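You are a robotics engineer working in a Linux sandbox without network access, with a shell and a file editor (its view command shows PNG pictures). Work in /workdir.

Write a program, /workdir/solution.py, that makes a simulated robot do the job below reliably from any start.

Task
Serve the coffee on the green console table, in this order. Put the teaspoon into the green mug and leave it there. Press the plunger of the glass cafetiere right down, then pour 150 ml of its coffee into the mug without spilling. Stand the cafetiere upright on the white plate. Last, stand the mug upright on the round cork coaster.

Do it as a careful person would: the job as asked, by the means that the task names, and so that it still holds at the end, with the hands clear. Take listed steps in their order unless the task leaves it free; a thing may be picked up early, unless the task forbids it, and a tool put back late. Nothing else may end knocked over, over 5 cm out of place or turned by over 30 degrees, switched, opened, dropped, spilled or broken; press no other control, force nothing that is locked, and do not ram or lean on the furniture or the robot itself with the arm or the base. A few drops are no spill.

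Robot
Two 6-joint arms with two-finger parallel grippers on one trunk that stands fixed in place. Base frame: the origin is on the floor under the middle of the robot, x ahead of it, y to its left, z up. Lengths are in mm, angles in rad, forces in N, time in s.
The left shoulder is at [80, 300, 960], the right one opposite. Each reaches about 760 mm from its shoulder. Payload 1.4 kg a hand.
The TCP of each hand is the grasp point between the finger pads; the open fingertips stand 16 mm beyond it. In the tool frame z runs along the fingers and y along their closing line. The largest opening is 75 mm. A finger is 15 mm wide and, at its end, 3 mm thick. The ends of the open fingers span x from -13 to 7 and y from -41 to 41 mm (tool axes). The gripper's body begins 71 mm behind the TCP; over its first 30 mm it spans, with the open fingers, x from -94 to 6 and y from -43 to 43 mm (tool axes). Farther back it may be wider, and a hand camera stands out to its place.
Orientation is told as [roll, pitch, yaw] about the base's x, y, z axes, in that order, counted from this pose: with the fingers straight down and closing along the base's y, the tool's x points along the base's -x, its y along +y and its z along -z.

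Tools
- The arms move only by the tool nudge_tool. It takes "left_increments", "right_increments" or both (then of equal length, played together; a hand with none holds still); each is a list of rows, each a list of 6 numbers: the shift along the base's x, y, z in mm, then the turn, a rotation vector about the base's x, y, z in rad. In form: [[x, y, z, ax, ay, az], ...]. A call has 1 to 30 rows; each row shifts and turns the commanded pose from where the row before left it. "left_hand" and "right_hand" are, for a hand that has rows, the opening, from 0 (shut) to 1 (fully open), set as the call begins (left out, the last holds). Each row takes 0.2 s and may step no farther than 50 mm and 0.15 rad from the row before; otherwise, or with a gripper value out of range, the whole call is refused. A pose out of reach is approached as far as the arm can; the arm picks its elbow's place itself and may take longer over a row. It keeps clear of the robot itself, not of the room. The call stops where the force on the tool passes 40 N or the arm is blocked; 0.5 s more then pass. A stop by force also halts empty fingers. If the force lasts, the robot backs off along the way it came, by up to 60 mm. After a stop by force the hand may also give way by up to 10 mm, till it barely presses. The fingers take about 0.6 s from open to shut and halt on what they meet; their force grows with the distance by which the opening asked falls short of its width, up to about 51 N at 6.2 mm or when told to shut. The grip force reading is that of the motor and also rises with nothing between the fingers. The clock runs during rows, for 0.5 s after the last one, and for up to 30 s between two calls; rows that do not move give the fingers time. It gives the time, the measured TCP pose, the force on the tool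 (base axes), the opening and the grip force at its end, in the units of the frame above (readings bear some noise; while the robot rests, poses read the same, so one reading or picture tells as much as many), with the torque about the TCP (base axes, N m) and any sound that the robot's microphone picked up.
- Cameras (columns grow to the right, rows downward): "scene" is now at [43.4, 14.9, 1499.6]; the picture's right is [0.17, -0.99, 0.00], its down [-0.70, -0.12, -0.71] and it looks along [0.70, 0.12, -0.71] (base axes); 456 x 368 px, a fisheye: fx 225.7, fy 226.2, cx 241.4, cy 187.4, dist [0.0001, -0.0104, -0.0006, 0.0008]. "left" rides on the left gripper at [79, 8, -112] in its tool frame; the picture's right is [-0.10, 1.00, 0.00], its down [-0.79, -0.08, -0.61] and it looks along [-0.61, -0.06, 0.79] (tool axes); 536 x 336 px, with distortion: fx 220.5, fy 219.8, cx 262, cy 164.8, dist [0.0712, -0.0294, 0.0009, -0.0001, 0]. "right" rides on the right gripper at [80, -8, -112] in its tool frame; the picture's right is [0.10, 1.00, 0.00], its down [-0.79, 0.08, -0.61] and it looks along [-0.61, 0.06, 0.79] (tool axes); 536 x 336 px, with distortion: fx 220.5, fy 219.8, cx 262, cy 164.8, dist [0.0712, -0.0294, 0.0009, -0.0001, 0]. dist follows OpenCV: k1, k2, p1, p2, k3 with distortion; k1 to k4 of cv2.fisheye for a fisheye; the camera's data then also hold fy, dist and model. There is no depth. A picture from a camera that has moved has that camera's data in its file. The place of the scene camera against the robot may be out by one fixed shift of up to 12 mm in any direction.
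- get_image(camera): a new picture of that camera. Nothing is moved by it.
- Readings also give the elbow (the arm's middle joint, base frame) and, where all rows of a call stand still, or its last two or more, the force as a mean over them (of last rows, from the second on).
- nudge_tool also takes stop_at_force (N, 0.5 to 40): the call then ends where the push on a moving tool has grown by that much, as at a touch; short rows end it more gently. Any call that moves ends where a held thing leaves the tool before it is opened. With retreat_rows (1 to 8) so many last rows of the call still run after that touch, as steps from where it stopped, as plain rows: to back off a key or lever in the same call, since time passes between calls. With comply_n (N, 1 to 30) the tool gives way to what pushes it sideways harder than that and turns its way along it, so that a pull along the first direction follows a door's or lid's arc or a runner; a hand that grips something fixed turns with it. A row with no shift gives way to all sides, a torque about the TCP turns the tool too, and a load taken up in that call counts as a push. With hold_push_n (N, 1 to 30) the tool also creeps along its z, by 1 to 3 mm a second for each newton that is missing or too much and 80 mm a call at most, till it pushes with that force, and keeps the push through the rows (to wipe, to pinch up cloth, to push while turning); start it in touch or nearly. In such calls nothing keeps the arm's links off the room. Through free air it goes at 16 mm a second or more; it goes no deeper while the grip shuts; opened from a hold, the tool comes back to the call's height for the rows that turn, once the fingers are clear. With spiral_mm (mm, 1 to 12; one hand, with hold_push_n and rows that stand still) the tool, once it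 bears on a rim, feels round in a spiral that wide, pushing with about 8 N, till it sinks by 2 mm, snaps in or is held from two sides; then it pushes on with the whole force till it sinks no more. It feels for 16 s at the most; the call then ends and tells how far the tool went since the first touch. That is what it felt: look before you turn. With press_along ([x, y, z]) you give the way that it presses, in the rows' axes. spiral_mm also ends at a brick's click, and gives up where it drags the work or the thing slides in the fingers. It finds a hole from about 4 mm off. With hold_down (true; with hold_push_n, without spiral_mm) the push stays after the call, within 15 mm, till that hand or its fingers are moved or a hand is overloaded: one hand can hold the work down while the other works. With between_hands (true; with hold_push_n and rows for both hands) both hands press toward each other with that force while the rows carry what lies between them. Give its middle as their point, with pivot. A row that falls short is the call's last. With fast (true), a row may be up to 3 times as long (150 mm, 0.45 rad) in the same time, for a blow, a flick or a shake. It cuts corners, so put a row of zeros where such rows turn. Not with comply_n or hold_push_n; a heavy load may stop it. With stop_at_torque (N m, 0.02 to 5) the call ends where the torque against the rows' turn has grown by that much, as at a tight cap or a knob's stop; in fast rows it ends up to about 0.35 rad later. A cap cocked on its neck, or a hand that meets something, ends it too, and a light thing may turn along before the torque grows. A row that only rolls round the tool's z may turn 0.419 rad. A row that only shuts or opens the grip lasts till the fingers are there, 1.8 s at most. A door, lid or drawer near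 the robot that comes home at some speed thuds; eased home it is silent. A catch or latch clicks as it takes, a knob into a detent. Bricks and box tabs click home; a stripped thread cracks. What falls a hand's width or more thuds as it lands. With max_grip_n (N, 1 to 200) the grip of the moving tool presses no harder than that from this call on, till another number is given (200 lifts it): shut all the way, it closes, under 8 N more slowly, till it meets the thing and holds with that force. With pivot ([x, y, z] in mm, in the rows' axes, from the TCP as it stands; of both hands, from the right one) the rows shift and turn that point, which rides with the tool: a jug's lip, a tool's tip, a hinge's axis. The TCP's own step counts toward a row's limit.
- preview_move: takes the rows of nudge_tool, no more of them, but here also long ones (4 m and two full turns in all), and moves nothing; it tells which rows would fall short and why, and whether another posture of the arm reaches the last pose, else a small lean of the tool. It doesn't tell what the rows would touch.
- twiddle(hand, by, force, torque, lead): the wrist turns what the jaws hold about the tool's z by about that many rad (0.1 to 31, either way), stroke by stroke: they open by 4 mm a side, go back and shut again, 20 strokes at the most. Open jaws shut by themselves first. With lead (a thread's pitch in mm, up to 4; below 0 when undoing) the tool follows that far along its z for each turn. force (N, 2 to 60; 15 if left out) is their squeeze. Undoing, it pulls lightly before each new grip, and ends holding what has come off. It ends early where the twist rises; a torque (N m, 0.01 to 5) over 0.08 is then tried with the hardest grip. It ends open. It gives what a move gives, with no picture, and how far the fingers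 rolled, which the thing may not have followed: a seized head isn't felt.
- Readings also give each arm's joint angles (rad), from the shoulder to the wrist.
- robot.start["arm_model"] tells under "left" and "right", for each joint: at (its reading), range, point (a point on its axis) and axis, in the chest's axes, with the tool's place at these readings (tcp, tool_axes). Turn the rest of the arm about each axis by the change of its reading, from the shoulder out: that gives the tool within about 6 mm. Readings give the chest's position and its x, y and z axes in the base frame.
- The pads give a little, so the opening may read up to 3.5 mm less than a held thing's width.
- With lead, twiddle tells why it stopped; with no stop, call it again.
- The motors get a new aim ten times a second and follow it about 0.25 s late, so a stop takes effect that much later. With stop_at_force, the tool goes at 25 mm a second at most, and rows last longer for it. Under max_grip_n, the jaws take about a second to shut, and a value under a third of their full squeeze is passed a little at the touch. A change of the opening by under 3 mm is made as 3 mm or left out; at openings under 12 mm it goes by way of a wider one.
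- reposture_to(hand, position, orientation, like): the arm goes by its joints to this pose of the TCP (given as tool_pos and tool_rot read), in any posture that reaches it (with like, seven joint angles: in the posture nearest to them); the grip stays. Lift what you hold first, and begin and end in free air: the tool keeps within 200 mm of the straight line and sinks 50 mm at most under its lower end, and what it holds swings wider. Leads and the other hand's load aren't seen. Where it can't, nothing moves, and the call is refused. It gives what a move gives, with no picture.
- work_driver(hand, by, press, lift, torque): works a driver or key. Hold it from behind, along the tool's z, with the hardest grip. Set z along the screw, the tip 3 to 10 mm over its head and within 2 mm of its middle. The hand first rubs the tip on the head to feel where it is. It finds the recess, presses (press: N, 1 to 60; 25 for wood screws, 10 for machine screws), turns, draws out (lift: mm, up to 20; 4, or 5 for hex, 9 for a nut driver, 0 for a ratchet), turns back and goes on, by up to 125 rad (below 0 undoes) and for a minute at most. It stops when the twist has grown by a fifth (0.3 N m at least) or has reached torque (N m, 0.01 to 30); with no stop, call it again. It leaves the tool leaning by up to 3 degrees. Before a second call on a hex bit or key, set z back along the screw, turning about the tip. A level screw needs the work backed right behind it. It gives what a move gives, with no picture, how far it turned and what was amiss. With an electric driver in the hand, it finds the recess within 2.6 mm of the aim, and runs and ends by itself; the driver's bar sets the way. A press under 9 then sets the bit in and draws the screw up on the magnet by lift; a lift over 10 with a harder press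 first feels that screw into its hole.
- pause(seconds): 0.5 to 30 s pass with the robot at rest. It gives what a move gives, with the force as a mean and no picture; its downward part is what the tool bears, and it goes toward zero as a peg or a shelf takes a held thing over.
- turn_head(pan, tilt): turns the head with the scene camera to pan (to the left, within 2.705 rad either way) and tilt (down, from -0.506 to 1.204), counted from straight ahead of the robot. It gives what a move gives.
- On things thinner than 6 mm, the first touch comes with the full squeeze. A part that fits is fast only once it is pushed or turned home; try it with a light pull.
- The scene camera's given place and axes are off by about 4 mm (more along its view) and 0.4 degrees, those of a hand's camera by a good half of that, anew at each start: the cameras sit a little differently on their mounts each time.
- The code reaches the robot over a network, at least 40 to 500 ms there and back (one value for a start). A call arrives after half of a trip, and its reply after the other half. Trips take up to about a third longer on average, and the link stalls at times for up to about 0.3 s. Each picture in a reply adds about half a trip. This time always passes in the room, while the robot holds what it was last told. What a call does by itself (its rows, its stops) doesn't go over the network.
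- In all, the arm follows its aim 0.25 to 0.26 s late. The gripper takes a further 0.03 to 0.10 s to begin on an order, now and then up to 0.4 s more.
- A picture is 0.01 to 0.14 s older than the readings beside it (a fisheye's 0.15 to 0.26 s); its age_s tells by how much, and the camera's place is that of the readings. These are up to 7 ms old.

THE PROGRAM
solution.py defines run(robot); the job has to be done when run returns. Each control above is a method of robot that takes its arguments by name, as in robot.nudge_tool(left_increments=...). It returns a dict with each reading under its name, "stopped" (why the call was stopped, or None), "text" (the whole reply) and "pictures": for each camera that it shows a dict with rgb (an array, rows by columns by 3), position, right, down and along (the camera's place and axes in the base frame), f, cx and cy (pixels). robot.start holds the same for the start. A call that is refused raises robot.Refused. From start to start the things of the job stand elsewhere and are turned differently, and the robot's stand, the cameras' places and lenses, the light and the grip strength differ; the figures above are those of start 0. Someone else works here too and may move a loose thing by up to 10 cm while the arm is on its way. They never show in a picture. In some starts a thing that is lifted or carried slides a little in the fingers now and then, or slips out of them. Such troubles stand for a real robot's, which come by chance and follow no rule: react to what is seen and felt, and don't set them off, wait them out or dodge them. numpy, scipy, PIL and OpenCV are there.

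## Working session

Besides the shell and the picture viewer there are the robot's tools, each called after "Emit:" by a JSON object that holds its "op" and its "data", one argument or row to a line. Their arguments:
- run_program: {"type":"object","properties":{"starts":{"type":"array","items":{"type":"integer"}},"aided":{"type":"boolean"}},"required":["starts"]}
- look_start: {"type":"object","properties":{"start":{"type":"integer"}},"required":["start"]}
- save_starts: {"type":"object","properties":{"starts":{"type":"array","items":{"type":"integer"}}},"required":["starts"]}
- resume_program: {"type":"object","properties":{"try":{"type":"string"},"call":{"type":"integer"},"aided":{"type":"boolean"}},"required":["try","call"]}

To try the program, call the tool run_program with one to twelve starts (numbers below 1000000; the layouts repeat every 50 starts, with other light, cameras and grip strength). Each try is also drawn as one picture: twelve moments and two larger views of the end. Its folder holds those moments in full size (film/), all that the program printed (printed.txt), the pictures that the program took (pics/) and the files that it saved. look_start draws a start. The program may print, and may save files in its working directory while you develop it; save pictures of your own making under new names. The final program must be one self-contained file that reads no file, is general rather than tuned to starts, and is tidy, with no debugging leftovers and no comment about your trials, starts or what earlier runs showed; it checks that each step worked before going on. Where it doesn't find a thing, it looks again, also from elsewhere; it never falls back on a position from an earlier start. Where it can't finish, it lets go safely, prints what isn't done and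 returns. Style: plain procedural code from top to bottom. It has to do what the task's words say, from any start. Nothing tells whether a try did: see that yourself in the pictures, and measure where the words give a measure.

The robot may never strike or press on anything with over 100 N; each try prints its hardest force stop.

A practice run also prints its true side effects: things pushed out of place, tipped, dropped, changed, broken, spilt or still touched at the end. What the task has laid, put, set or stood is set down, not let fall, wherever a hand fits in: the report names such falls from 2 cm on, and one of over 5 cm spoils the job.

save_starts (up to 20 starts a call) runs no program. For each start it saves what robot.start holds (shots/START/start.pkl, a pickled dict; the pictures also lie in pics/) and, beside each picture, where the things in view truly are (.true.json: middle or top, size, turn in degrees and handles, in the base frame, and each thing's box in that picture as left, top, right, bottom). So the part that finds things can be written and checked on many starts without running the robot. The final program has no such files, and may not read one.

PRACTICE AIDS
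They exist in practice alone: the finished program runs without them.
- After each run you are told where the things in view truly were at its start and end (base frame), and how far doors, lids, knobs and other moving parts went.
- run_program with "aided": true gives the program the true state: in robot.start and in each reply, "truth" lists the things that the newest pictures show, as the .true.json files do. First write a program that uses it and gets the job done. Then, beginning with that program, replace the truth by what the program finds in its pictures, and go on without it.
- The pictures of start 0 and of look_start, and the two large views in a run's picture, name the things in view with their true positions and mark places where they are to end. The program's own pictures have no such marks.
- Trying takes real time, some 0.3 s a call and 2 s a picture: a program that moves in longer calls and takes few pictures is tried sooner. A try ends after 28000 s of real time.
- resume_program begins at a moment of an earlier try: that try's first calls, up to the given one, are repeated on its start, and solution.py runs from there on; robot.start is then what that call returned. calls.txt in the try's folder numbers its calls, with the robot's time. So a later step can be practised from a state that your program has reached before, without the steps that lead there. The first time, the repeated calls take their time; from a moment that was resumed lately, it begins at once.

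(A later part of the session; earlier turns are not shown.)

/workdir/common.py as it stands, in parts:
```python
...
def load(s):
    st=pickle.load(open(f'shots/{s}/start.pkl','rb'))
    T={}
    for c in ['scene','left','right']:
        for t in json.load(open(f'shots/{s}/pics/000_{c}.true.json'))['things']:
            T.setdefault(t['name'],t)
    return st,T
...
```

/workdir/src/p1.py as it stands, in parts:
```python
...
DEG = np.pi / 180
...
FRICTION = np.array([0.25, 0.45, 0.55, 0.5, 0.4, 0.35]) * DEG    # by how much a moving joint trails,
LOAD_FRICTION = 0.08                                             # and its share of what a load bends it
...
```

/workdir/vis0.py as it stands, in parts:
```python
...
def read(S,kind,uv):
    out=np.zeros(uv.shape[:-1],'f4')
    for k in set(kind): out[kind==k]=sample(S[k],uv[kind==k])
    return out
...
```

```bash
cd /workdir; cat src/p6.py src/dev.py src/x0.py src/x1.py; cat lg.sh vw.py uw.py t2.py dv.py
```

```text
# ---------------------------------------------------------------- pouring

LIP = np.array([-46.0, 0.0, 167.0])
WANTED_ML = 150.0
FIRST_TILT = 45 * DEG
MUG_FLOOR = 6.0


def pouring_frame(mug, side, tilt):
    """The cafetiere's frame when it is tilted so far toward the mug from this side (the bearing of its handle)."""
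    axes = spin(UP * side) @ spin(-EY * tilt)
    out, height = 20 + 57 * ramp(tilt, FIRST_TILT, 0), max(26 + 167 * np.cos(tilt), 112 + 45 * np.cos(tilt))
    return mug + out * toward(side) + height * UP - axes @ LIP, axes


def give(hand, pose, load):
    """By how many mm the command must lead a pose to bear a load."""
    q = joints_for(hand, pose)
    return length(tool_pose(hand, q + sag(hand, q, *load))[0] - pose[0])


def best_pour(s, spot):
    """(cost, side) of the best way to pour into the mug, were it standing at this spot."""
    mug, best = np.r_[spot[:2], TABLE], (np.inf, None)
    solids = obstacles(s, ["pot", "mug"])
    for side in np.arange(-125, -64, 10) * DEG:
        frames = [pouring_frame(mug, side, tilt) for tilt in (0, FIRST_TILT, 88 * DEG)]
        poses = [compose(frame, POT_GRIP) for frame in frames]
        crowded = np.max(ramp(np.abs(wrap(spot[2] + np.array([0.0, s.lean]) - side)), 85 * DEG, 50 * DEG))
        cost = 2 * crowded + (side + 95 * DEG) ** 2 + 3 * ramp(give("right", poses[1], POT_LOAD), 58, 74)
        if crowded < 1 and cost < best[0]:
            spare = ease("right", poses, solids, 12, 20, POT_LOAD)
            spare = min(spare, room_beside("pot", np.r_[frames[0][0][:2], side], 10, solids) / 15)
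            if spare > 0.2:
                best = min(best, (cost + 2 * (1 - spare), side))
    return best


def place_mug(s):
    """See to it that the mug stands where it can be filled and lets the cafetiere be taken. True if it did before."""
    now = s.x[SLOT["mug"]]
    cost_of_staying = best_pour(s, now)[0] + best_twist(s)[0]
    if cost_of_staying < 2.5:
        return True
    grips, solids, spots = mug_grips(s)[:16], obstacles(s, ["mug"]), []
    for x, y in product(range(400, 601, 25), range(-60, 221, 28)):
        if bare_table(s, np.array([x, y]), 62):
            for turn in np.arange(-90, 91, 30) * DEG:
                spot = np.array([x, y, now[2] + turn])
                room = room_beside("mug", spot, 0, solids)
                if room > 15:
                    spots.append((best_pour(s, spot)[0] + length(spot[:2] - now[:2]) / 200 + 0.2 * abs(turn)
                                  + ramp(room, 45, 15), spot))
    best = (np.inf, None, None)
    for cost, spot in sorted(spots, key=lambda entry: entry[0])[:80]:
        if cost < best[0] - 0.5:
            cost_of_move, grip = min(((own + 4 * (1 - mug_move_ease(s, grip, spot)), grip) for own, grip in grips),
                                     key=lambda entry: entry[0], default=(np.inf, None))
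            if cost_of_move < 4 and cost + cost_of_move < best[0]:
                best = min(best, (cost + cost_of_move + best_twist(s, {"mug": spot})[0], grip, spot), key=lambda e: e[0])
    if best[0] + 0.5 >= cost_of_staying:
        return cost_of_staying < np.inf
    move_mug(s, *best[1:])
    return False


def peeping_pose(s, other=None):
    """A pose in which the left hand, rolled on its side, has its camera look into the mug."""
    mug, solids, best = place(s, "mug"), obstacles(s), (-np.inf, None)
    for sight, out, pitch in product(np.arange(-60, 21, 10) * DEG, (125, 145, 170), np.array([36, 24, 12]) * DEG):
        axes = aim(sight - 26 * DEG, pitch, -np.pi / 2)
        pose = mug - out * toward(sight) + (65 + 1.6 * out) * UP - axes @ s.mount["left"][0], axes
        merit = 3 * ease("left", [pose], solids, 0, 30, other=other) - abs(sight + 20 * DEG) - out / 100 + 2 * pitch
        if merit > best[0]:
            best = (merit, pose)
    return best[1]


def inner_radius(height):
    return np.interp(height, MUG_WALL[:, 1], MUG_WALL[:, 0]) - 3.5


def shows_in_mug(points, eye):
    """Whether points in or over the mug (from its origin) can be seen past its wall."""
    at_rim = points + (eye - points) * np.maximum(100 - points[..., 2:], 0) / (eye[2] - points[..., 2:])
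    return (points[..., 2] > 100) | (length(at_rim[..., :2]) < 38)


def coffee_level(s, view):
    """The height at which the mug's far inner wall turns from dark to pale, or that of its floor."""
    camera, mug = camera_pose(view, s.x), place(s, "mug")
    heights = np.arange(MUG_FLOOR - 4, 85, 0.5)[:, None]
    spokes = toward(bearing(mug - camera[0]) + np.linspace(-45, 45, 31) * DEG)
    points = inner_radius(heights)[..., None] * spokes + heights[..., None] * UP
    light = np.where(shows_in_mug(points, camera[0] - mug), sample(view, LIGHT, project(view, camera, mug + points)), np.nan)
    rises = np.ma.masked_invalid(light[12:] - light[:-12])
    rise = np.where(rises.count(1) > 10, np.ma.median(rises, 1).filled(0), 0)
    if rise.max() < 0.3:
        return MUG_FLOOR
    near = np.maximum(rise - 0.7 * rise.max(), 0) * (np.abs(np.arange(len(rise)) - np.argmax(rise)) < 10)
    return near @ heights[6:-6, 0] / near.sum()


def coffee_in_mug(s):
    """How many ml the left hand's camera sees in the mug; None if it does not see the mug."""
    view = take(s, "left")
    if not measure(s, view, "mug"):
        return None
    level = coffee_level(s, view)
    return np.pi * np.mean(inner_radius(np.linspace(MUG_FLOOR, level, 20)) ** 2) * (level - MUG_FLOOR) / 1000


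def face_handle(s):
    """Turn the cafetiere till the right hand can take its handle. True if it could before."""
    cost, angle = best_twist(s)
    if angle:
        twist_pot(s, angle)
    return cost < np.inf and not angle


def take_pot(s):
    if not close_in(s, "right", "pot", POT_GRIP, POT_STANDOFFS, POT_GAP):
        return False
    settle(s, "right")
    slide(s, "right", compose(thing_pose(s, "pot"), POT_GRIP), 9)
    settle(s, "right", 4, 1)
    if HELD_GAP["pot"][0] < set_fingers(s, "right", 0) < HELD_GAP["pot"][1]:
        return True
    s.handled.add("pot")
    let_go(s, "right", POT_GAP, POT_RETREAT)
    return False


def pouring_balls(s, side):
    """Balls that cover the right arm and the cafetiere all through a pour."""
    balls = []
    for tilt in np.array([0, 25, 50, 85]) * DEG:
        frame = pouring_frame(place(s, "mug"), side, tilt)
        balls += [arm_balls("right", joints_for("right", compose(frame, POT_GRIP)), 12),
                  np.c_[frame[0] + np.outer([150, KNOB_DOWN], frame[1][:, 2]), [62, 14]]]
    return np.vstack(balls)


def fill_mug(s, held, side):
    """Tilt the cafetiere on in small steps, watching the level, till the mug has its coffee. Gives the last tilt."""
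    arm, tilt = s.arm["right"], FIRST_TILT
    while tilt < 92 * DEG:
        poured = coffee_in_mug(s)
        if poured is None:
            break
        arm.weight -= 0.0098 * (poured - s.poured)
        gain, s.poured = poured - s.poured, poured
        missing = WANTED_ML - poured
        if missing < 2 + 0.5 * gain:
            break
        tilt += np.clip((missing - 1.0 * gain) / 30, 0.0, 2.5) * DEG
        if pose_error(s, "right") > 8:
            learn_trim(s, "right")
        if not haul(s, "right", [compose(pouring_frame(place(s, "mug"), side, tilt), held)] * 2):
            break
    return tilt


def plate_spot(s):
    """The spot on the plate at which the right arm holds the cafetiere most easily."""
    solids, plans = obstacles(s, ["pot"]), []
    for angle in np.arange(-160, -39, 10) * DEG:
        spot = np.r_[place(s, "plate")[:2], angle]
        poses = [compose(frame_at(s, spot, lift), shifted(POT_GRIP, shift))
                 for lift, shift in ((30, 0 * UP), (0, 0 * UP), (0, POT_GRIP[1] @ POT_RETREAT))]
        spare = min(ease("right", poses[:1], solids, 12, 10, POT_LOAD), ease("right", poses, solids, POT_GAP, 10))
        plans.append((2 * spare - give("right", poses[0], POT_LOAD) / 30, spot))
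    return max(plans, key=lambda plan: plan[0])[1]


def stand_pot_on_plate(s, held, start, poses=(), weights=()):
    """After the given poses, take the cafetiere from a spot to the plate and stand it there."""
    spot = plate_spot(s)
    way = [compose(frame, held) for frame in low_way(s, "right", "pot", held, start, spot, 36)]
    weights = list(weights) or [s.arm["right"].weight] * len(poses)
    if haul(s, "right", list(poses) + way, weights + weights[-1:] * len(way)):
        settle(s, "right", 3)
        hover(s, "right", "pot", held)
        take(s, "scene"), take(s, "left"), take(s, "right")
        set_down(s, "right", POT_GRIP, held, spot)
    let_go(s, "right", POT_GAP, POT_RETREAT)


def pour_coffee(s):
    """One attempt at the pour or at what it needs first; the cafetiere goes on to the plate in the same grip."""
    if not (place_mug(s) and face_handle(s)):
        return False
    side = best_pour(s, s.x[SLOT["mug"]])[1]
    if not take_pot(s):
        return False
    travel(s, "left", peeping_pose(s, pouring_balls(s, side)), 0)
    poured = coffee_in_mug(s)
    if poured is None:
        let_go(s, "right", POT_GAP, POT_RETREAT)
        return False
    s.poured = poured
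    load = POT_LOAD[0] - 0.0098 * poured, POT_LOAD[1]
    start, upright = s.x[SLOT["pot"]].copy(), np.r_[pouring_frame(place(s, "mug"), side, 0)[0][:2], side]
    poses, weights, held = lifting(s, "right", "pot", POT_GRIP, load, 26)
    frames = low_way(s, "right", "pot", held, start, upright, 26)
    frames += [pouring_frame(place(s, "mug"), side, tilt) for tilt in np.linspace(0, FIRST_TILT, 10)[1:]]
    if not haul(s, "right", poses + [compose(frame, held) for frame in frames], weights + [load[0]] * len(frames)):
        let_go(s, "right", POT_GAP, POT_RETREAT)
        return False
    settle(s, "right", 4, 2)
    tilt = fill_mug(s, held, side)
    back = [pouring_frame(place(s, "mug"), side, t) for t in np.linspace(tilt, FIRST_TILT, 6)[1:]]
    haul(s, "right", [compose(frame, held) for frame in back])
    s.poured = coffee_in_mug(s) or s.poured
    settle(s, "right", 4, 2)
    back = [shifted(pouring_frame(place(s, "mug"), side, t), 10 * UP) for t in np.linspace(FIRST_TILT, 0, 9)[1:]]
    stand_pot_on_plate(s, held, upright, [compose(frame, held) for frame in back])
    return s.poured > WANTED_ML - 10


def pot_onto_plate(s):
    """One attempt at standing the cafetiere on the plate, unless it stands there."""
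    if length(place(s, "plate")[:2] - place(s, "pot")[:2]) < 18:
        return True
    if face_handle(s) and take_pot(s):
        start = s.x[SLOT["pot"]].copy()
        poses, weights, held = lifting(s, "right", "pot", POT_GRIP, (POT_LOAD[0] - 0.0098 * s.poured, POT_LOAD[1]), 36)
        stand_pot_on_plate(s, held, start, poses, weights)
    return False


# ================================================================ DEV ONLY
import pickle, time, traceback
np.set_printoptions(precision=1, suppress=True, linewidth=200)
_LOG = open('log.txt', 'w')
_S = [None]
_N = [0]; _moves = []
def log(*a):
    s = _S[0]
    print('%6.1f' % (s.reading['time'] if s else 0), *a, file=_LOG, flush=True)
def _fmt(v):
    if isinstance(v, (bool, np.bool_, str, type(None))): return str(v)
    if isinstance(v, (float, np.floating)): return '%.2f' % v
    if isinstance(v, np.ndarray) and v.size <= 6: return str(v.round(2))
    if isinstance(v, tuple) and len(v) == 2 and isinstance(v[1], np.ndarray) and v[1].shape == (3, 3):
        z, x = v[1][:, 2], v[1][:, 0]
        h, p = np.arctan2(z[1], z[0]), -np.arcsin(z[2]); m = aim(h, p).T @ v[1]
        return '<%s h%.0f p%.0f r%.0f>' % (v[0].round(0), h / DEG, p / DEG, np.arctan2(m[1, 0], m[0, 0]) / DEG)
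    if isinstance(v, tuple) and len(v) <= 4: return '(' + ','.join(_fmt(k) for k in v) + ')'
    if isinstance(v, int): return str(v)
    return '_'
_depth = [0]
def _trace(name):
    if name not in globals(): return
    f = globals()[name]
    def g(s, *a, **k):
        _S[0] = s
        log('  ' * _depth[0] + name, *map(_fmt, a), *('%s=%s' % (i, _fmt(j)) for i, j in k.items()))
        _depth[0] += 1
        try: r = f(s, *a, **k)
        finally: _depth[0] -= 1
        if r is not None: log('  ' * _depth[0] + '->', name, _fmt(r))
        return r
    globals()[name] = g
_follow, _refine, _take, _support = follow, refine, take, support
def follow(s, hand, poses, weights=None, **o):
    _S[0] = s
    r = _follow(s, hand, poses, weights, **o)
    t = true_pose(s, hand); R = s.reading; A = s.arm[hand]; q = joints_for(hand, poses[-1])
    _moves.append((hand, len(poses), q, true_joints(s, hand), A.way.copy(), A.trim.copy(), sag(hand, q, A.weight, A.centre), A.weight, s.held, R[hand + '_finger_gap'], R['time']))
    log('  ' * _depth[0] + '.', hand[0], len(poses), _fmt(poses[-1]), 'err', t[0] - poses[-1][0], turn_between(poses[-1][1], t[1]) / DEG,
        'lag %.0f' % length(read_pose(R, hand)[0] - s.arm[hand].command[0]), 'F', R[hand + '_force'], 'gap', R[hand + '_finger_gap'], R[hand + '_gripper_force'],
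        'w%.1f' % s.arm[hand].weight, r or '', R.get('sound') or '')
    return r
_views = []
def take(s, camera):
    v = _take(s, camera); _N[0] += 1; v.n = _N[0]
    _views.append((camera, v.picture, {k: u for k, u in s.reading.items() if k != 'pictures'}, s.x.copy(), s.cov.copy(), set(s.known), s.knob, dict(s.base), dict(held=s.held, lean=s.lean, goals={h: s.arm[h].goal for h in SIDE})))
    log('  ' * _depth[0] + 'pic', len(_views) - 1, camera)
    return v
def refine(s, view, names):
    x0 = s.x.copy(); _refine(s, view, names); d = s.x - x0
    log('  ' * _depth[0] + 'refine', view.name, ' '.join('%s %s/%.2f' % (n[:3], (d[SLOT[n]] / [1, 1, DEG]), _support(s, [view], n, s.x[SLOT[n]])) for n in names),
        s.x[SLOT[view.name]] / DEG if view.name != 'scene' else '')
def where(s):
    log('AT', ' '.join('%s %s' % (n, s.x[SLOT[n]] / [1, 1, DEG]) for n in sorted(s.known)), 'knob', s.knob, 'lean', s.lean and round(s.lean / DEG), 'ml %.0f' % s.poured)
def snap(s, tag):
    where(s)
    d = {k: v for k, v in vars(s).items() if k != 'robot'}
    pickle.dump(d, open('snap_%s.pkl' % tag, 'wb')); log('SNAP', tag, 'calls', s.robot.n)
class _Count:
    def __init__(self, r): self.r, self.n, self.start, self.Refused = r, 0, r.start, r.Refused
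    def __getattr__(self, k):
        def f(**a):
            self.n += 1; return getattr(self.r, k)(**a)
        return f
def restore(robot, path):
    s = SimpleNamespace(robot=robot, **pickle.load(open('/workdir/runs/' + path, 'rb'))); _S[0] = s; return s
for _n in '''undisturbed measure close_in travel set_fingers pick_spoon relay_spoon dip_spoon spoon_into_mug locate let_go press_plunger take_knob push_home knob_height twist_pot move_mug set_down mug_onto_coaster place_mug coffee_in_mug take_pot fill_mug stand_pot_on_plate pour_coffee pot_onto_plate'''.split() + TRACE.split(): _trace(_n)
_survey, _K = survey, [0]
def survey(s):
    r = _survey(s); _K[0] += 1; snap(s, str(_K[0])); return r
_level = coffee_level
def coffee_level(s, v):
    r = _level(s, v); log('  ' * _depth[0] + 'level %.1f' % r); return r
_run = run
def run(robot):
    robot = _Count(robot)
    try: dev_run(robot)
    except Exception:
        log(traceback.format_exc()); print(traceback.format_exc()[-400:])
    finally:
        if _S[0]: where(_S[0]); pickle.dump((_views, _S[0].mount), open('views.pkl', 'wb')); pickle.dump(_moves, open('moves.pkl', 'wb'))

TRACE = ''
def dev_run(robot): _run(robot)

TRACE = ''
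def dev_run(robot):
    s = begin(robot)
    survey(s); snap(s, 'survey')
    for i in range(3):
        spoon_into_mug(s)
        if s.spoon_in_mug: break
        survey(s, ['spoon'])
    for h in SIDE:
        if length(true_pose(s, h)[0] - rest_pose(h)[0]) > 40:
            take(s, h)
            m = place(s, 'mug'); b = bearing(m - shoulder(h))
            travel(s, h, (m + 215 * UP - 10 * toward(b), aim(b, 30 * DEG)), 0); take(s, h)
    survey(s); snap(s, 'spoon')
#!/bin/bash
# lg.sh RUN_START [from_t to_t] : condensed log
awk -v a=${2:-0} -v b=${3:-99999} '$1+0>=a && $1+0<=b' runs/$1/log.txt | grep -v -E "refine|locate|undisturbed$|undisturbed True|measure _|measure True|close_in True| set_fingers (left|right)" | sed -E 's/ +/ /g; s/\. / /g; s/\[ /[/g; s/\.\]/]/g; s/, /,/g; s/ \]/]/g' | cut -c1-${W:-170}
# vw.py RUN scale cols idx[:names]... : draw logged views (estimate as before the refine; with + after refine)
exec(open('/workdir/dv.py').read())
def logged(run,i):
    V,mount=pickle.load(open(f'/workdir/runs/{run}/views.pkl','rb'))
    cam,pic,rd,x,cov,known,knob,base=V[i][:8]
    s=SimpleNamespace(reading=rd,x=x.copy(),cov=cov.copy(),known=set(known),knob=knob,base=dict(base),mount=mount,held=None,lean=None,handled=set(),poured=0.)
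    if len(V[i])>8: vars(s).update(V[i][8])
    return s,make_view(s,cam,pic)
def sheet(ims,cols):
    H=max(i.shape[0] for i in ims);W=max(i.shape[1] for i in ims)
    ims=[np.pad(i,((0,H-i.shape[0]),(0,W-i.shape[1]),(0,0))) for i in ims]
    while len(ims)%cols: ims.append(ims[0]*0)
    cv2.imwrite('/workdir/v/a.png',np.vstack([np.hstack(ims[i:i+cols]) for i in range(0,len(ims),cols)]))
if __name__=='__main__':
    run,sc,cols=sys.argv[1],float(sys.argv[2]),int(sys.argv[3]);ims=[]
    for a in sys.argv[4:]:
        r=run
        if '/' in a: r,a=a.split('/')
        s,v=logged(r,int(a.strip('+-')))
        if '+' in a: refine(s,v,standing(s))
        im=draw(s,v,[] if '-' in a else sorted(s.known),sc);cv2.putText(im,r[-7:]+' '+a,(4,16),0,.5,(0,255,255),1);ims.append(im)
    sheet(ims,cols)
exec(open('vw.py').read().split("if __name__")[0])
def unwrap(s,v):
    camera, mug = camera_pose(v, s.x), place(s, "mug")
    heights = np.arange(104,-10,-0.5)[:, None]
    spokes = toward(bearing(mug - camera[0]) + np.linspace(70,-70, 140) * DEG)
    px=project(v,camera,mug + inner_radius(heights)[..., None] * spokes + heights[..., None] * UP).astype('f4')
    return cv2.remap(v.picture['rgb'][:,:,::-1].copy(),px[...,0],px[...,1],cv2.INTER_CUBIC)
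if __name__=='__main__':
  ims=[];a=[]
  run=sys.argv[1]
  for i in eval(sys.argv[2]):
    s,v=logged(run,i);refine(s,v,standing(s))
    c=project(v,camera_pose(v,s.x),place(s,'mug')+70*UP).astype(int)
    im=np.pad(v.picture['rgb'][:,:,::-1],((99,99),(99,99),(0,0)))[c[1]+99-57:c[1]+99+57,c[0]+99-57:c[0]+99+57]
    ims.append(np.hstack([cv2.resize(im,None,fx=2,fy=2,interpolation=cv2.INTER_CUBIC),unwrap(s,v)]))
  sheet(ims,4)
exec(open('dv.py').read())
import sys
def fp(p):
    z=p[1][:,2];return '%s h%.0f p%.0f'%(p[0].round(0),bearing(z)/DEG,-np.arcsin(z[2])/DEG)
def balls_now(s,h): return RESTING_ARM[h]
for i in eval(sys.argv[1]):
    s=layout(i);s.known.discard('spoon');s.lean=-yaw(s,'mug');t0=time.time()
    plans = [(knob_ease(s, hand, heading, pitch, yaw(s, "pot")) - 0.2 * abs(heading - headings.mean()), hand, heading, pitch)
             for hand, pitch, headings in knob_ways(s) for heading in headings]
    k=max(plans);s.knob=KNOB_DOWN
    o='%2d knob %.1f %s p%.0f | pour %.1f twist %.1f'%(i,k[0],k[1][0],k[3]/DEG,best_pour(s,s.x[SLOT['mug']])[0],best_twist(s)[0])
    def move_mug(s,grip,spot,target=None):
        global o
        o+=' MOVE %s->%s e%.1f'%((s.x[SLOT['mug']]/[1,1,DEG]).round(),(spot/[1,1,DEG]).round(),mug_move_ease(s,grip,spot));s.x[SLOT['mug']]=spot
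    r=place_mug(s);b=best_pour(s,s.x[SLOT['mug']]);t=best_twist(s)
    if b[1] is not None:
        o+=' pour %.1f@%.0f lag %.0f twist %.1f %.0f'%(b[0],b[1]/DEG,give('right',compose(pouring_frame(place(s,'mug'),b[1],FIRST_TILT),POT_GRIP),POT_LOAD),t[0],t[1]/DEG)
        s.x[35]+=t[1];ob=pouring_balls(s,b[1]);pp=peeping_pose(s,ob)
        o+=' grip %.1f peep %.1f'%(pot_grip_ease(s,yaw(s,'pot')),ease('left',[pp],obstacles(s),0,35,other=ob))
    sp=plate_spot(s);o+=' plate %.0f lag %.0f'%(sp[2]/DEG,give('right',compose(frame_at(s,sp,30),POT_GRIP),POT_LOAD))
    s.x[SLOT['pot']]=sp;o=o+' C';o0=o;mug_onto_coaster(s);o=o0+o[o.rindex(' e'):]
    print(o,'%.0fs'%(time.time()-t0),flush=True)
# offline helpers
import pickle,time,sys
for f in('p1','p2'): exec(open(f'/workdir/src/{f}.py').read())
from common import load
np.set_printoptions(precision=2,suppress=True,linewidth=170)
def state(st):
    s=SimpleNamespace(reading=st,x=np.zeros(45),cov=np.diag(SPREAD**2),known=set(),knob=KNOB_UP,base=dict.fromkeys(THINGS,TABLE),lean=None,held=None,handled=set(),poured=0.,seen={})
    s.mount={h:compose(inverse(read_pose(st,h)),camera_as_read(st['pictures'][h])) for h in SIDE};return s
def truth(T):
    o={}
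    for k,n,d in(('mug','green mug',-20.5),('pot','cafetiere',-28),('spoon','teaspoon',48),('plate','side plate',0),('coaster','coaster',0)):
        if n in T: t=T[n];a=t['yaw']*DEG;o[k]=np.r_[(np.array(t['centre'])+d*toward(a))[:2],a]
    return o
def draw(s,v,names,sc=2):
    im=cv2.resize(v.picture['rgb'][:,:,::-1],None,fx=sc,fy=sc,interpolation=cv2.INTER_CUBIC)
    cv2.drawContours(im,[np.int32(k*sc) for k in cv2.findContours(np.isnan(v.shades[0]).astype('u1'),0,1)[0]],-1,(255,128,0),1)
    if names:
      sh,px,n,_=expected_edges(s,v,names,s.x,np.zeros((45,1)));d,w=find_edges(v,sh,px,n,2)
      for a,b in zip(px,w): cv2.circle(im,tuple(np.clip((a+.5)*sc-.5,-9,2999).round().astype(int)),1,(0,255,255) if b>.25 else (255,0,255),-1)
    return im
def logs(i,run='020'):
    log,st=pickle.load(open(f'/workdir/runs/{run}_start{i}/log.pkl','rb'));return log,st,truth(load(i%50)[1])
for f in('p3','p4','p5','p6'): exec(open(f'/workdir/src/{f}.py').read())
def layout(i):
    st,T=load(i);s=state(st);tr=truth(T)
    s.arm={h:SimpleNamespace(command=None,goal=None,trim=np.zeros(6),way=np.zeros(6),weight=0.,centre=np.zeros(3),balls=np.zeros((0,4))) for h in SIDE}
    for k in THINGS: s.x[SLOT[k]]=tr[k];s.known.add(k)
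    s.views=[make_view(s,'scene',st['pictures']['scene'])];return s
```

```bash
cd /workdir; ls runs; cat > fr.py <<'E'
exec(open('dv.py').read())
import glob
M=[]
for f in glob.glob('runs/02[4-9]*/moves.pkl')+glob.glob('runs/0[3-9]*/moves.pkl'):
    M+=pickle.load(open(f,'rb'))
print(len(M))
for label,sel in (('free',lambda m:m[7]==0 and m[8] is None and (m[9]<1 or m[9]>25.5) and m[1]>2),('mug',lambda m:m[8]=='mug' and m[7]>2 and m[1]>2),('pot',lambda m:m[8]=='pot' and m[7]>5 and m[1]>2)):
    X=[m for m in M if sel(m)]
    if not X: continue
    err=np.array([m[3]-m[2] for m in X]);way=np.array([m[4] for m in X]);trim=np.array([m[5] for m in X]);lead=np.array([m[6] for m in X])
    # q_true = q_goal + trim + lead + ff*way - true_lead - true_fric*way
    ff=(FRICTION+LOAD_FRICTION*np.abs(lead))*way
    y=(trim+ff-err)   # = true_fric*way + (true_lead-lead) + bias
    print(label,len(X))
    for j in range(6):
        A=np.c_[way[:,j],np.ones(len(X))]
        c=np.linalg.lstsq(A,y[:,j],rcond=None)[0];r=y[:,j]-A@c
        print(' j',j,'fric %.2f bias %.2f resid %.2f  ff %.2f |lead| %.1f'%(c[0]/DEG,c[1]/DEG,r.std()/DEG,np.abs(ff[:,j]).mean()/DEG,np.abs(lead[:,j]).mean()/DEG))
E
python fr.py
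```

```text
002_start1
005_start0
006_start0
007_start11
008_start0
008_start11
008_start22
009_start0
010_start0
011_start0
012_start0
013_start0
014_start0
015_start0
016_start0
017_start0
018_start22
019_start0
020_start1
020_start10
020_start14
020_start21
020_start31
020_start4
020_start40
020_start43
021_start1
021_start10
021_start4
022_start5
023_start5
024_start14
024_start2
024_start40
243
free 158
 j 0 fric 0.23 bias -0.16 resid 0.24  ff 0.25 |lead| 0.0
 j 1 fric 0.49 bias 0.10 resid 0.33  ff 0.45 |lead| 0.0
 j 2 fric 0.41 bias -0.15 resid 0.48  ff 0.55 |lead| 0.0
 j 3 fric 0.57 bias 0.02 resid 0.54  ff 0.50 |lead| 0.0
 j 4 fric 0.42 bias -0.18 resid 0.45  ff 0.40 |lead| 0.0
 j 5 fric 0.37 bias -0.13 resid 0.40  ff 0.35 |lead| 0.0
mug 6
 j 0 fric 0.19 bias -0.23 resid 0.13  ff 0.25 |lead| 0.0
 j 1 fric 0.65 bias -0.05 resid 0.18  ff 0.56 |lead| 1.4
 j 2 fric 0.57 bias -0.38 resid 0.39  ff 0.64 |lead| 1.1
 j 3 fric 0.31 bias 0.32 resid 0.23  ff 0.77 |lead| 3.3
 j 4 fric 0.56 bias -0.09 resid 0.22  ff 0.48 |lead| 1.0
 j 5 fric 0.50 bias 0.18 resid 0.10  ff 0.42 |lead| 0.9
pot 3
 j 0 fric 0.11 bias -0.13 resid 0.01  ff 0.25 |lead| 0.0
 j 1 fric 0.84 bias -0.40 resid 0.09  ff 0.67 |lead| 2.7
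 j 2 fric 0.39 bias 0.21 resid 0.27  ff 0.72 |lead| 2.1
 j 3 fric -0.30 bias -1.33 resid 0.18  ff 0.91 |lead| 5.1
 j 4 fric 0.62 bias 0.18 resid 0.23  ff 0.64 |lead| 3.0
 j 5 fric -0.10 bias -0.54 resid 1.03  ff 0.54 |lead| 2.4
```

```bash
cd /workdir; W=220 ./lg.sh 024_start40 | sed -n 1,140p
```

```text
 1.6  l 5 <[291 302 1020] h0 p72 r-0> err [-0.8 -0.1 0.5] [-0.1 0.1 -0] lag 4 F [-0.6,0.0,-2.9] gap 74.9 0.1 w0.0 
 3.1  r 5 <[293 -300 1020] h0 p72 r0> err [-1.4 -0.2 0.1] [0.3 0.3 -0.3] lag 4 F [0.3,1.4,-4.1] gap 74.9 0.1 w0.0 
 3.1 travel left <[310 410 1100] h-25 p38 r0> gap=0
 6.5  l 14 <[310 410 1100] h-25 p38 r-0> err [0.2 1.1 -1] [-0.1 0.3 -0.2] lag 2 F [1.6,-1.3,0.8] gap 0.0 41.1 w0.0 
 6.5 travel right <[310 -410 1100] h25 p38 r-0> gap=0
 9.9  r 14 <[310 -410 1100] h25 p38 r0> err [-1.8 0.9 1] [-0.1 -0.1 0.2] lag 4 F [0.4,3.0,-4.5] gap 0.0 37.4 w0.0 
 11.2 pic 0 scene
 11.2 pic 1 left
 11.2 pic 2 right
 11.2 AT coaster [636.2 344.1 4] mug [556 215 -0] plate [515.9 -152.8 -0.4] pot [627.2 93.9 -141.2] spoon [458.5 148.5 -95.9] knob 327.0 lean None ml 0
 11.2 SNAP 1 calls 8
 11.2 spoon_into_mug
 11.2 pick_spoon left <[-85 -2 16] h31 p78 r-149>
 11.2 close_in left spoon <[-85 -2 16] h31 p78 r-149> _ 26.00
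 11.2 travel left <[459 210 983] h-65 p78 r-149> 26.00
 27.4  l 23 <[459 210 983] h-65 p78 r-149> err [-3.3 -0 0.2] [0.3 0.3 0.1] lag 4 F [-7.0,0.2,-2.6] gap 26.1 0.0 w0.0 
 27.4 pic 3 scene
 27.4 pic 4 right
 27.4 pic 5 left
 29.0  l 3 <[465 233 944] h-65 p78 r-149> err [-1 0.3 0.2] [-0 0.1 -0.3] lag 5 F [-4.1,-1.2,1.2] gap 26.1 0.1 w0.0 
 30.8  l 6 <[465 233 918] h-65 p78 r-149> err [-0.6 -1 10.4] [-1.5 -0.2 0.5] lag 15 F [5.2,2.9,7.8] gap 26.1 0.0 w0.0 
 32.2 -> set_fingers 7.00
 33.5  l 4 <[465 233 953] h-65 p78 r-149> err [-0.7 -0.4 0.6] [0.2 -0 0.2] lag 4 F [-1.5,-0.4,-1.6] gap 7.0 54.0 w0.0 
 33.5 -> pick_spoon True
 33.5 dip_spoon left <[-85 -2 16] h31 p78 r-149>
 33.5 travel left <[569 223 1143] h-25 p24 r-10>
 41.1  l 23 <[569 223 1143] h-25 p24 r-10> err [-1.6 -0.8 -4.2] [-0 0.5 0.1] lag 4 F [-2.2,0.9,0.3] gap 7.0 54.2 w0.0 
 41.1 pic 6 scene
 41.1 pic 7 right
 43.9  l 10 <[569 223 1028] h-25 p24 r-10> err [-2 1 -2.4] [-0 0.5 -0] lag 4 F [1.1,0.0,1.8] gap 7.0 53.8 w0.0 
 43.9 let_go left 26.00 [-15 0 -70]
 44.7  l 1 <[569 223 1028] h-25 p24 r-10> err [-0.5 -0 -0.8] [0.3 0.1 -0] lag 5 F [-5.6,0.1,-1.5] gap 7.0 54.1 w0.0 
 46.5 -> set_fingers 26.10
 48.1  l 5 <[518 250 1070] h-25 p24 r-10> err [0.4 1.8 -1.8] [0.3 0.3 -0] lag 4 F [4.7,0.0,1.5] gap 26.1 0.1 w0.0 
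 48.1 -> dip_spoon True
 48.1 travel left <[310 410 1100] h-25 p38 r0> gap=0
 52.2  l 18 <[310 410 1100] h-25 p38 r-0> err [-0 0.3 -0.1] [-0.1 0.5 -0] lag 5 F [1.8,-0.8,-3.2] gap 0.0 41.2 w0.0 
 52.2 travel left <[556 245 1118] h-36 p36 r-90> 0
 57.1  l 21 <[556 245 1118] h-36 p36 r-90> err [-0.2 -0.6 0.5] [-0.2 -0.2 0] lag 4 F [-1.6,0.8,-0.3] gap 0.0 41.7 w0.0 
 57.1 pic 8 left
 57.1 -> spoon_into_mug True
 57.1 travel left <[310 410 1100] h-25 p38 r0> gap=0
 62.0  l 21 <[310 410 1100] h-25 p38 r-0> err [-0.4 -0.3 -1.5] [-0.3 0.3 0.2] lag 3 F [1.9,0.1,1.1] gap 0.0 41.8 w0.0 
 62.0 pic 9 scene
 62.0 pic 10 left
 62.0 pic 11 right
 62.0 AT coaster [635.3 343.9 4] mug [555.1 215.3 0] plate [515.2 -152.4 -0.7] pot [626.9 94.6 -141.1] knob 327.0 lean 11 ml 0
 62.0 SNAP 2 calls 31
 62.0 press_plunger
 62.0 take_knob left -0.35 0.00
 62.0 close_in left pot <[0 0 329] h121 p-0 r-0> _ 52.00
 62.0 travel left <[561 118 1241] h-20 p-0 r-0> 52.00
 68.3  l 23 <[561 118 1241] h-20 p-0 r-0> err [-0.5 0.4 0.1] [-0.1 0.1 -0.1] lag 4 F [0.1,-0.5,0.4] gap 51.9 0.1 w0.0 
 68.3 pic 12 scene
 68.3 pic 13 right
 68.3 pic 14 left
 70.4  l 5 <[626 95 1241] h-20 p-0 r-0> err [-1.2 -0.1 0.1] [-0.4 0.1 0.1] lag 4 F [-10.2,3.3,-7.6] gap 51.9 0.0 w0.0 
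 71.8 -> set_fingers 24.20
 71.8 -> take_knob True
 71.8 push_home left -0.35 0.00
 76.3  l 20 <[626 95 1123] h-20 p2 r0> err [-0.9 -0.3 4.1] [-0.4 -0.7 -0.1] lag 46 F [-5.8,2.2,1.0] gap 24.2 54.1 w-3.0 
 77.9  l 5 <[626 95 1123] h-20 p2 r0> err [-0.8 -0.4 -1.9] [0.2 0.8 -0.2] lag 66 F [-4.5,3.2,4.2] gap 24.2 54.3 w-5.0 
 79.5  l 5 <[626 95 1123] h-20 p2 r0> err [-0.3 -0.1 -3] [0.1 0 0] lag 94 F [-1.9,1.3,9.0] gap 24.2 54.3 w-7.0 
 80.4  l 2 <[626 95 1123] h-20 p2 r0> err [-0.2 0.4 1.1] [-0 -0.3 0] lag 4 F [-8.3,3.3,0.3] gap 24.2 54.1 w0.0 
 80.4 -> push_home 121.45
 80.4 let_go left 52.00 [0 0 -70]
 81.2  l 1 <[626 95 1123] h-20 p2 r0> err [-0.3 0.1 1] [-0.1 -0.3 -0] lag 4 F [-6.5,2.3,-0.7] gap 24.2 54.2 w0.0 
 83.0 -> set_fingers 51.90
 84.6  l 5 <[560 119 1125] h-20 p2 r0> err [0.6 -0.4 -3.6] [0.2 0.2 -0.1] lag 6 F [7.0,-1.1,1.1] gap 51.9 0.0 w0.0 
 84.6 pic 15 left
 84.6 knob_height _
 84.6 -> knob_height 211.00
 84.6 -> press_plunger True
 84.6 travel left <[310 410 1100] h-25 p38 r0> gap=0
 90.8  l 27 <[310 410 1100] h-25 p38 r-0> err [-0.8 -0.5 -3.4] [-0 0.4 0] lag 4 F [0.6,3.7,3.9] gap 0.0 37.9 w0.0 
 90.8 pic 16 scene
 90.8 pic 17 left
 90.8 pic 18 right
 90.8 AT coaster [634.2 345.6 4] mug [554 216.7 0.1] plate [512.9 -151 -1] pot [624.2 95 -141] knob 209.0 lean 11 ml 0
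 90.8 SNAP 3 calls 49
 90.8 pour_coffee
 90.8 place_mug
 90.8 move_mug <[7 40 92] h-10 p48 r-0> [425 164 0]
 90.8 close_in left mug <[7 40 92] h-10 p48 r-0> _ 36.00
 90.8 travel left <[529 262 1077] h-10 p48 r-0> 36.00
 102.8  l 22 <[529 262 1077] h-10 p48 r0> err [-0.1 -1.5 -0.2] [0.1 0.1 0.1] lag 4 F [-7.4,1.4,-4.8] gap 35.9 0.0 w0.0 
 102.8 pic 19 scene
 102.8 pic 20 right
 102.8 pic 21 left
 104.6  l 4 <[545 259 1023] h-10 p48 r-0> err [-1.1 -1.7 -0.5] [-0.3 -0 0] lag 6 F [0.7,0.0,2.1] gap 35.9 0.0 w0.0 
 105.8  l 3 <[561 257 1004] h-10 p48 r-0> err [0.4 -0.3 0.1] [0.2 -0.1 -0.2] lag 4 F [-4.6,0.8,-2.5] gap 35.9 0.0 w0.0 
 107.2 -> set_fingers 6.60
 108.8  l 5 <[561 257 1024] h-14 p48 r-6> err [-0.7 0.4 -0.6] [-0.2 0.4 0] lag 23 F [-6.9,0.0,-6.6] gap 6.6 53.2 w3.4 
 111.8  l 12 <[432 204 1024] h-14 p48 r-6> err [1.2 -0.4 -2.6] [0 -0.1 -0.1] lag 24 F [6.4,-0.4,-0.5] gap 6.6 53.9 w3.4 
 111.8 pic 22 scene
 111.8 pic 23 left
 111.8 pic 24 right
 111.8 set_down left <[7 40 92] h-10 p48 r-0> <[7 40 92] h-14 p48 r-6> [425 164 0]
 114.4  l 9 <[432 204 1004] h-10 p48 r-0> err [-1 -3.2 0.4] [-0.8 0.1 -0.7] lag 3 F [-2.0,1.9,-0.2] gap 6.6 53.4 w0.0 
 114.4 let_go left 36.00 [-15 0 -65]
 115.2  l 1 <[432 204 1004] h-10 p48 r-0> err [-1 -3.2 0.4] [-0.8 0.1 -0.7] lag 3 F [-2.5,0.9,-0.2] gap 6.6 53.5 w0.0 
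 117.0 -> set_fingers 36.70
 118.5  l 5 <[400 209 1062] h-10 p48 r-0> err [-0.1 -0.7 -1.5] [0.1 -0 0] lag 7 F [0.8,0.7,-2.7] gap 36.7 0.1 w0.0 
 118.5 -> place_mug False
 118.5 -> pour_coffee False
 118.5 travel left <[310 410 1100] h-25 p38 r0> gap=0
 123.6  l 22 <[310 410 1100] h-25 p38 r-0> err [0.4 -0.3 -2] [0.1 0.1 0.1] lag 4 F [1.9,-1.1,0.8] gap 0.0 36.6 w0.0 
 123.6 pic 25 scene
 123.6 pic 26 left
 123.6 pic 27 right
 123.6 AT coaster [634.6 346.1 4.1] mug [425.2 157.7 2.4] plate [513 -151.7 -1.2] pot [625.1 94.7 -140.7] knob 209.0 lean 11 ml 0
 123.6 SNAP 4 calls 69
 123.6 pour_coffee
 123.6 place_mug
 123.6 -> place_mug True
 123.6 twist_pot 0.71
 123.6 take_knob left -0.70 0.28
 123.6 close_in left pot <[0 0 211] h101 p16 r-0> _ 52.00
 123.6 travel left <[574 138 1142] h-40 p16 r-0> 52.00
 133.4  l 20 <[574 138 1142] h-40 p16 r-0> err [0.3 -1.4 0.6] [-0.2 -0.3 -0.2] lag 3 F [-3.9,1.0,-0.4] gap 52.3 0.1 w0.0 
 133.4 pic 28 scene
 133.4 pic 29 right
 133.4 pic 30 left
 135.4  l 5 <[625 95 1123] h-40 p16 r-0> err [-1.8 0.3 -1.1] [-0.1 -0.2 -0.1] lag 3 F [-8.0,2.6,-4.6] gap 52.3 0.0 w0.0 
 136.8 -> set_fingers 24.20
 136.8 -> take_knob True
 139.6  l 11 <[625 95 1121] h1 p16 r0> err [-0.5 5.1 0.4] [1.2 -0 0.8] lag 8 F [0.1,2.3,0.4] gap 23.0 54.0 w0.0 
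 139.6 let_go left 52.00 [0 0 -70]
 140.3  l 1 <[625 95 1121] h1 p16 r0> err [-0.6 4.7 0.5] [1.1 0.2 0.4] lag 9 F [-6.1,3.8,-0.9] gap 23.0 54.0 w0.0 
 141.7 -> set_fingers 52.30
 143.3  l 5 <[558 94 1140] h1 p16 r0> err [0.4 -1 -4.8] [0.1 0.4 0.1] lag 5 F [5.5,-1.8,2.4] gap 52.3 0.1 w0.0 
 143.3 -> twist_pot True
 143.3 -> pour_coffee False
 143.3 travel left <[310 410 1100] h-25 p38 r0> gap=0
 151.2  l 34 <[310 410 1100] h-25 p38 r-0> err [-0.7 -0.3 -2.4] [-0 -0.1 0.5] lag 3 F [1.9,1.4,2.6] gap 0.0 42.3 w0.0 
 151.2 pic 31 scene
 151.2 pic 32 left
 151.2 pic 33 right
 151.2 AT coaster [634.7 346.3 4.1] mug [425.3 157.9 3] plate [512.9 -151.7 -1.5] pot [621.1 96.6 -113.3] knob 209.0 lean 11 ml 0
 151.2 SNAP 5 calls 84
```

```bash
cd /workdir; awk '$1+0>=151 && $1+0<=260' runs/024_start40/log.txt | sed -E 's/ +/ /g' | cut -c1-260 | head -70; grep -h "refine right" runs/024_start40/log.txt | head -8 | sed -E 's/ +/ /g'| cut -c1-260
```

```text
 151.2 . l 34 <[ 310. 410. 1100.] h-25 p38 r-0> err [-0.7 -0.3 -2.4] [-0. -0.1 0.5] lag 3 F [1.9, 1.4, 2.6] gap 0.0 42.3 w0.0 
 151.2 pic 31 scene
 151.2 pic 32 left
 151.2 pic 33 right
 151.2 refine scene coa [ 0.1 -0. 0. ]/0.64 mug [-0. -0.1 0.1]/0.57 pla [ 0. 0.2 -0. ]/0.88 
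 151.2 refine left coa [-0.1 0.1 -0. ]/0.97 mug [0.2 0.3 0.1]/0.62 pla [-0.2 -0. -0. ]/0.69 [-0.5 1. -1.3 1. -1.7 -0.3]
 151.2 refine right coa [-0. -0. 0.]/0.31 mug [-0.1 -0.1 0.2]/0.86 pla [-0.1 -0.2 -0. ]/0.91 [ 1.9 1. 0.9 -1.2 -0.3 1.9]
 151.2 locate _ pot
 151.2 refine scene coa [0.3 0.3 0. ]/0.64 mug [0.2 0.1 0. ]/0.57 pla [ 0.4 0.3 -0.1]/0.88 pot [-4.8 -1.5 -1.6]/0.46 
 151.2 refine left coa [-0.1 -0.3 -0. ]/0.97 mug [ 0.1 -0.1 0.1]/0.63 pla [-0.1 -0.4 -0.1]/0.69 pot [2.4 1.4 2.2]/0.36 [-0.5 0.9 -1.3 1.1 -1.7 -0.2]
 151.2 refine right coa [-0. -0. 0.]/0.31 mug [-0.1 -0.1 0.2]/0.86 pla [-0. -0.1 -0.1]/0.91 pot [ 0.6 -0.3 -0.9]/0.39 [ 2. 1. 0.8 -1.2 -0.3 2. ]
 151.2 AT coaster [634.7 346.3 4.1] mug [425.3 157.9 3. ] plate [ 512.9 -151.7 -1.5] pot [ 621.1 96.6 -113.3] knob 209.0 lean 11 ml 0
 151.2 SNAP 5 calls 84
 151.2 pour_coffee
 151.2 place_mug
 151.2 -> place_mug True
 151.2 twist_pot 0.23
 151.2 take_knob left -0.52 0.42
 151.2 close_in left pot <[ 0. 0. 211.] h83 p24 r0> _ 52.00
 151.2 travel left <[ 566. 128. 1151.] h-30 p24 r-0> 52.00
 161.1 . l 24 <[ 566. 128. 1151.] h-30 p24 r-0> err [-1.3 -0.9 -0.7] [ 0. -0.1 0. ] lag 5 F [-5.7, 2.3, -3.5] gap 52.3 0.1 w0.0 
 161.1 undisturbed
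 161.1 pic 34 scene
 161.1 pic 35 right
 161.1 -> undisturbed True
 161.1 pic 36 left
 161.1 measure _ pot
 161.1 refine left coa [-0. -0. 0.]/0.00 mug [-0.1 0. 0. ]/0.00 pla [-0.1 0.1 0. ]/0.00 pot [-0.4 0.1 -0. ]/0.42 [-0.5 0.8 -1.4 1. -1.8 -0.3]
 161.1 -> measure True
 161.1 -> close_in True
 163.1 . l 5 <[ 621. 97. 1123.] h-30 p24 r-0> err [-0.5 -0.2 0.2] [-0.1 -0.1 -0. ] lag 3 F [-2.5, 2.0, -1.5] gap 52.3 0.1 w0.0 
 163.1 set_fingers left 0
 164.6 -> set_fingers 23.80
 164.6 -> take_knob True
 166.0 . l 4 <[ 621. 97. 1121.] h-17 p24 r0> err [-2.7 -3.5 2.6] [-0.5 -0.4 -1.1] lag 3 F [-0.1, 1.0, 0.5] gap 23.8 54.2 w0.0 
 166.0 let_go left 52.00 [ 0. 0. -70.]
 166.8 . l 1 <[ 621. 97. 1121.] h-17 p24 r0> err [-1.8 -0.9 2.4] [-0.5 -0.3 -0.8] lag 7 F [0.3, 0.1, 2.0] gap 23.8 53.9 w0.0 
 166.8 set_fingers left 52.00
 168.1 -> set_fingers 51.90
 169.7 . l 5 <[ 560. 115. 1149.] h-17 p24 r0> err [ 0.3 -0.7 -5.9] [-0.1 0.5 0.1] lag 6 F [7.7, -2.1, 5.0] gap 51.9 0.1 w0.0 
 169.7 -> twist_pot True
 169.7 -> pour_coffee False
 169.7 travel left <[ 310. 410. 1100.] h-25 p38 r0> gap=0
 178.5 . l 38 <[ 310. 410. 1100.] h-25 p38 r-0> err [-2. -1. -2.8] [-0.2 0.4 0.1] lag 2 F [1.4, 4.0, 4.0] gap 0.0 41.4 w0.0 
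 178.5 pic 37 scene
 178.5 pic 38 left
 178.5 pic 39 right
 178.5 refine scene coa [ 0.1 -0. 0. ]/0.63 mug [-0. -0.1 0. ]/0.55 pla [ 0.1 0.2 -0. ]/0.88 
 178.5 refine left coa [-0.1 0.3 -0. ]/0.95 mug [-0. 0. 0.]/0.63 pla [-0.2 -0. -0. ]/0.70 [-0.5 0.8 -1.3 1.1 -1.8 -0.4]
 178.5 refine right coa [ 0. -0. 0.]/0.29 mug [-0.1 -0.1 0.2]/0.87 pla [-0. -0.1 -0. ]/0.91 [ 2. 0.9 0.9 -1.2 -0.3 2. ]
 178.5 locate _ pot
 178.5 refine scene coa [0.2 0.2 0. ]/0.63 mug [0.1 0. 0. ]/0.55 pla [ 0.3 0.2 -0.1]/0.88 pot [-2.8 -0.8 -2.6]/0.42 
 178.5 refine left coa [ 0. -0.2 -0. ]/0.94 mug [-0. -0.1 -0.1]/0.63 pla [-0.1 -0.3 -0.1]/0.69 pot [1.8 1.4 3.5]/0.34 [-0.6 0.8 -1.3 1.1 -1.8 -0.3]
 178.5 refine right coa [ 0. 0.1 -0. ]/0.29 mug [-0. 0. 0.2]/0.87 pla [ 0. 0. -0.1]/0.91 pot [ 0.6 -0.3 -0.1]/0.33 [ 2. 0.9 0.9 -1.3 -0.3 2. ]
 178.5 AT coaster [634.9 346.6 4.1] mug [425.2 157.6 3.5] plate [ 512.7 -151.6 -1.7] pot [ 616.7 90.3 -101.3] knob 209.0 lean 11 ml 0
 178.5 SNAP 6 calls 99
 178.5 pour_coffee
 178.5 place_mug
 178.5 -> place_mug True
 178.5 take_pot
 178.5 close_in right pot <[95. 11. 72.] h90 p18 r0> _ 41.00
 178.5 travel right <[ 516. 14. 1004.] h-11 p18 r0> 41.00
 189.8 . r 32 <[ 516. 14. 1004.] h-11 p18 r-0> err [-0. 1.4 2.4] [ 0.4 -0.3 -0. ] lag 3 F [-1.3, -2.6, 2.3] gap 41.0 0.0 w0.0 
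 189.8 undisturbed
 189.8 pic 40 scene
 189.8 pic 41 left
 189.8 -> undisturbed True
 189.8 pic 42 right
 189.8 measure _ pot
 189.8 refine right coa [ 0.1 -0.1 -0. ]/0.00 mug [-0.1 0.1 -0.1]/0.00 pla [-0.5 0.2 0. ]/0.17 pot [-0.1 0. -0. ]/0.06 [ 1.9 0.5 1. -1.1 -0.2 2.1]
 11.2 refine right coa [-1.1 -1.5 0. ]/-0.02 mug [-1.5 -1.2 2.1]/0.90 pla [-3.1 -0.7 -0.1]/0.88 [ 1.7 1.9 -0.2 -0.6 -0.5 1.3]
 11.2 refine right coa [-0.1 -0.1 0. ]/-0.02 mug [-0. -0.2 1.7]/0.80 pla [-0.2 -0.3 -0.1]/0.89 pot [ 0.1 -0.1 0.3]/0.31 spo [-0.1 0.1 -0. ]/0.27 [ 1.8 2. 0. -0.9 -0.6 1.3]
 62.0 refine right coa [-0. -0.1 0. ]/-0.01 mug [-0.1 -0.1 -0. ]/0.81 pla [-0.1 -0.1 -0.1]/0.89 pot [ 0. -0. 0.2]/0.31 [ 1.9 1.9 0.1 -1. -0.6 1.4]
 62.0 refine right coa [-0. -0. 0.]/-0.01 mug [-0. -0. -0.]/0.81 pla [-0.1 -0.1 -0.1]/0.89 pot [0. 0. 0.1]/0.31 [ 1.9 1.9 0.2 -1.1 -0.6 1.4]
 90.8 refine right coa [-0. -0.1 0. ]/-0.01 mug [-0.1 -0.1 0.3]/0.81 pla [-0.2 -0.1 -0.1]/0.90 [ 1.8 1.3 0.7 -0.9 -0.5 1.5]
 90.8 refine right coa [-0. -0. 0.]/-0.01 mug [-0.1 -0. 0.2]/0.81 pla [-0.1 -0.1 -0.1]/0.90 pot [ 0.2 -0.1 0.4]/0.31 [ 1.9 1.3 0.7 -1. -0.5 1.6]
 123.6 refine right coa [ 0. -0. -0.]/0.29 mug [-0.5 0.1 0.4]/0.87 pla [-0. -0.2 -0.1]/0.91 pot [ 0.1 -0.1 0.2]/0.29 [ 1.9 1.2 0.7 -1.1 -0.4 1.7]
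 123.6 refine right coa [ 0. 0. -0.]/0.30 mug [-0.4 0. 0.5]/0.86 pla [-0. -0.2 -0.1]/0.91 pot [ 0.2 -0.1 0.2]/0.29 [ 1.9 1.2 0.8 -1.2 -0.4 1.8]
```

```bash
cd /workdir; grep -n "pic.*right" runs/024_start40/log.txt | tail -12 | tr '\n' ';'; grep -A7 "take_pot$" runs/024_start2/log.txt | grep pic; grep -A22 "take_pot$" runs/024_start2/log.txt | grep "pic.*right";  grep -A22 "take_pot$" runs/023_start5/log.txt | grep "pic.*right"; python vw.py 024_start40 2 2 42 42- 37 39
```

```text
344: 238.3 pic 57 right;365: 249.4       pic 60 right;376: 258.7 pic 63 right;397: 269.8       pic 66 right;408: 279.2 pic 69 right;429: 290.1       pic 72 right;440: 298.3 pic 75 right;461: 309.3       pic 78 right;472: 317.3 pic 81 right;493: 328.8       pic 84 right;504: 338.2 pic 87 right;525: 349.1       pic 90 right; 336.5         pic 64 scene
 336.5         pic 65 left
 336.5       pic 66 right
 338.3       pic 69 right
 198.5       pic 36 right
 201.5       pic 39 right
```

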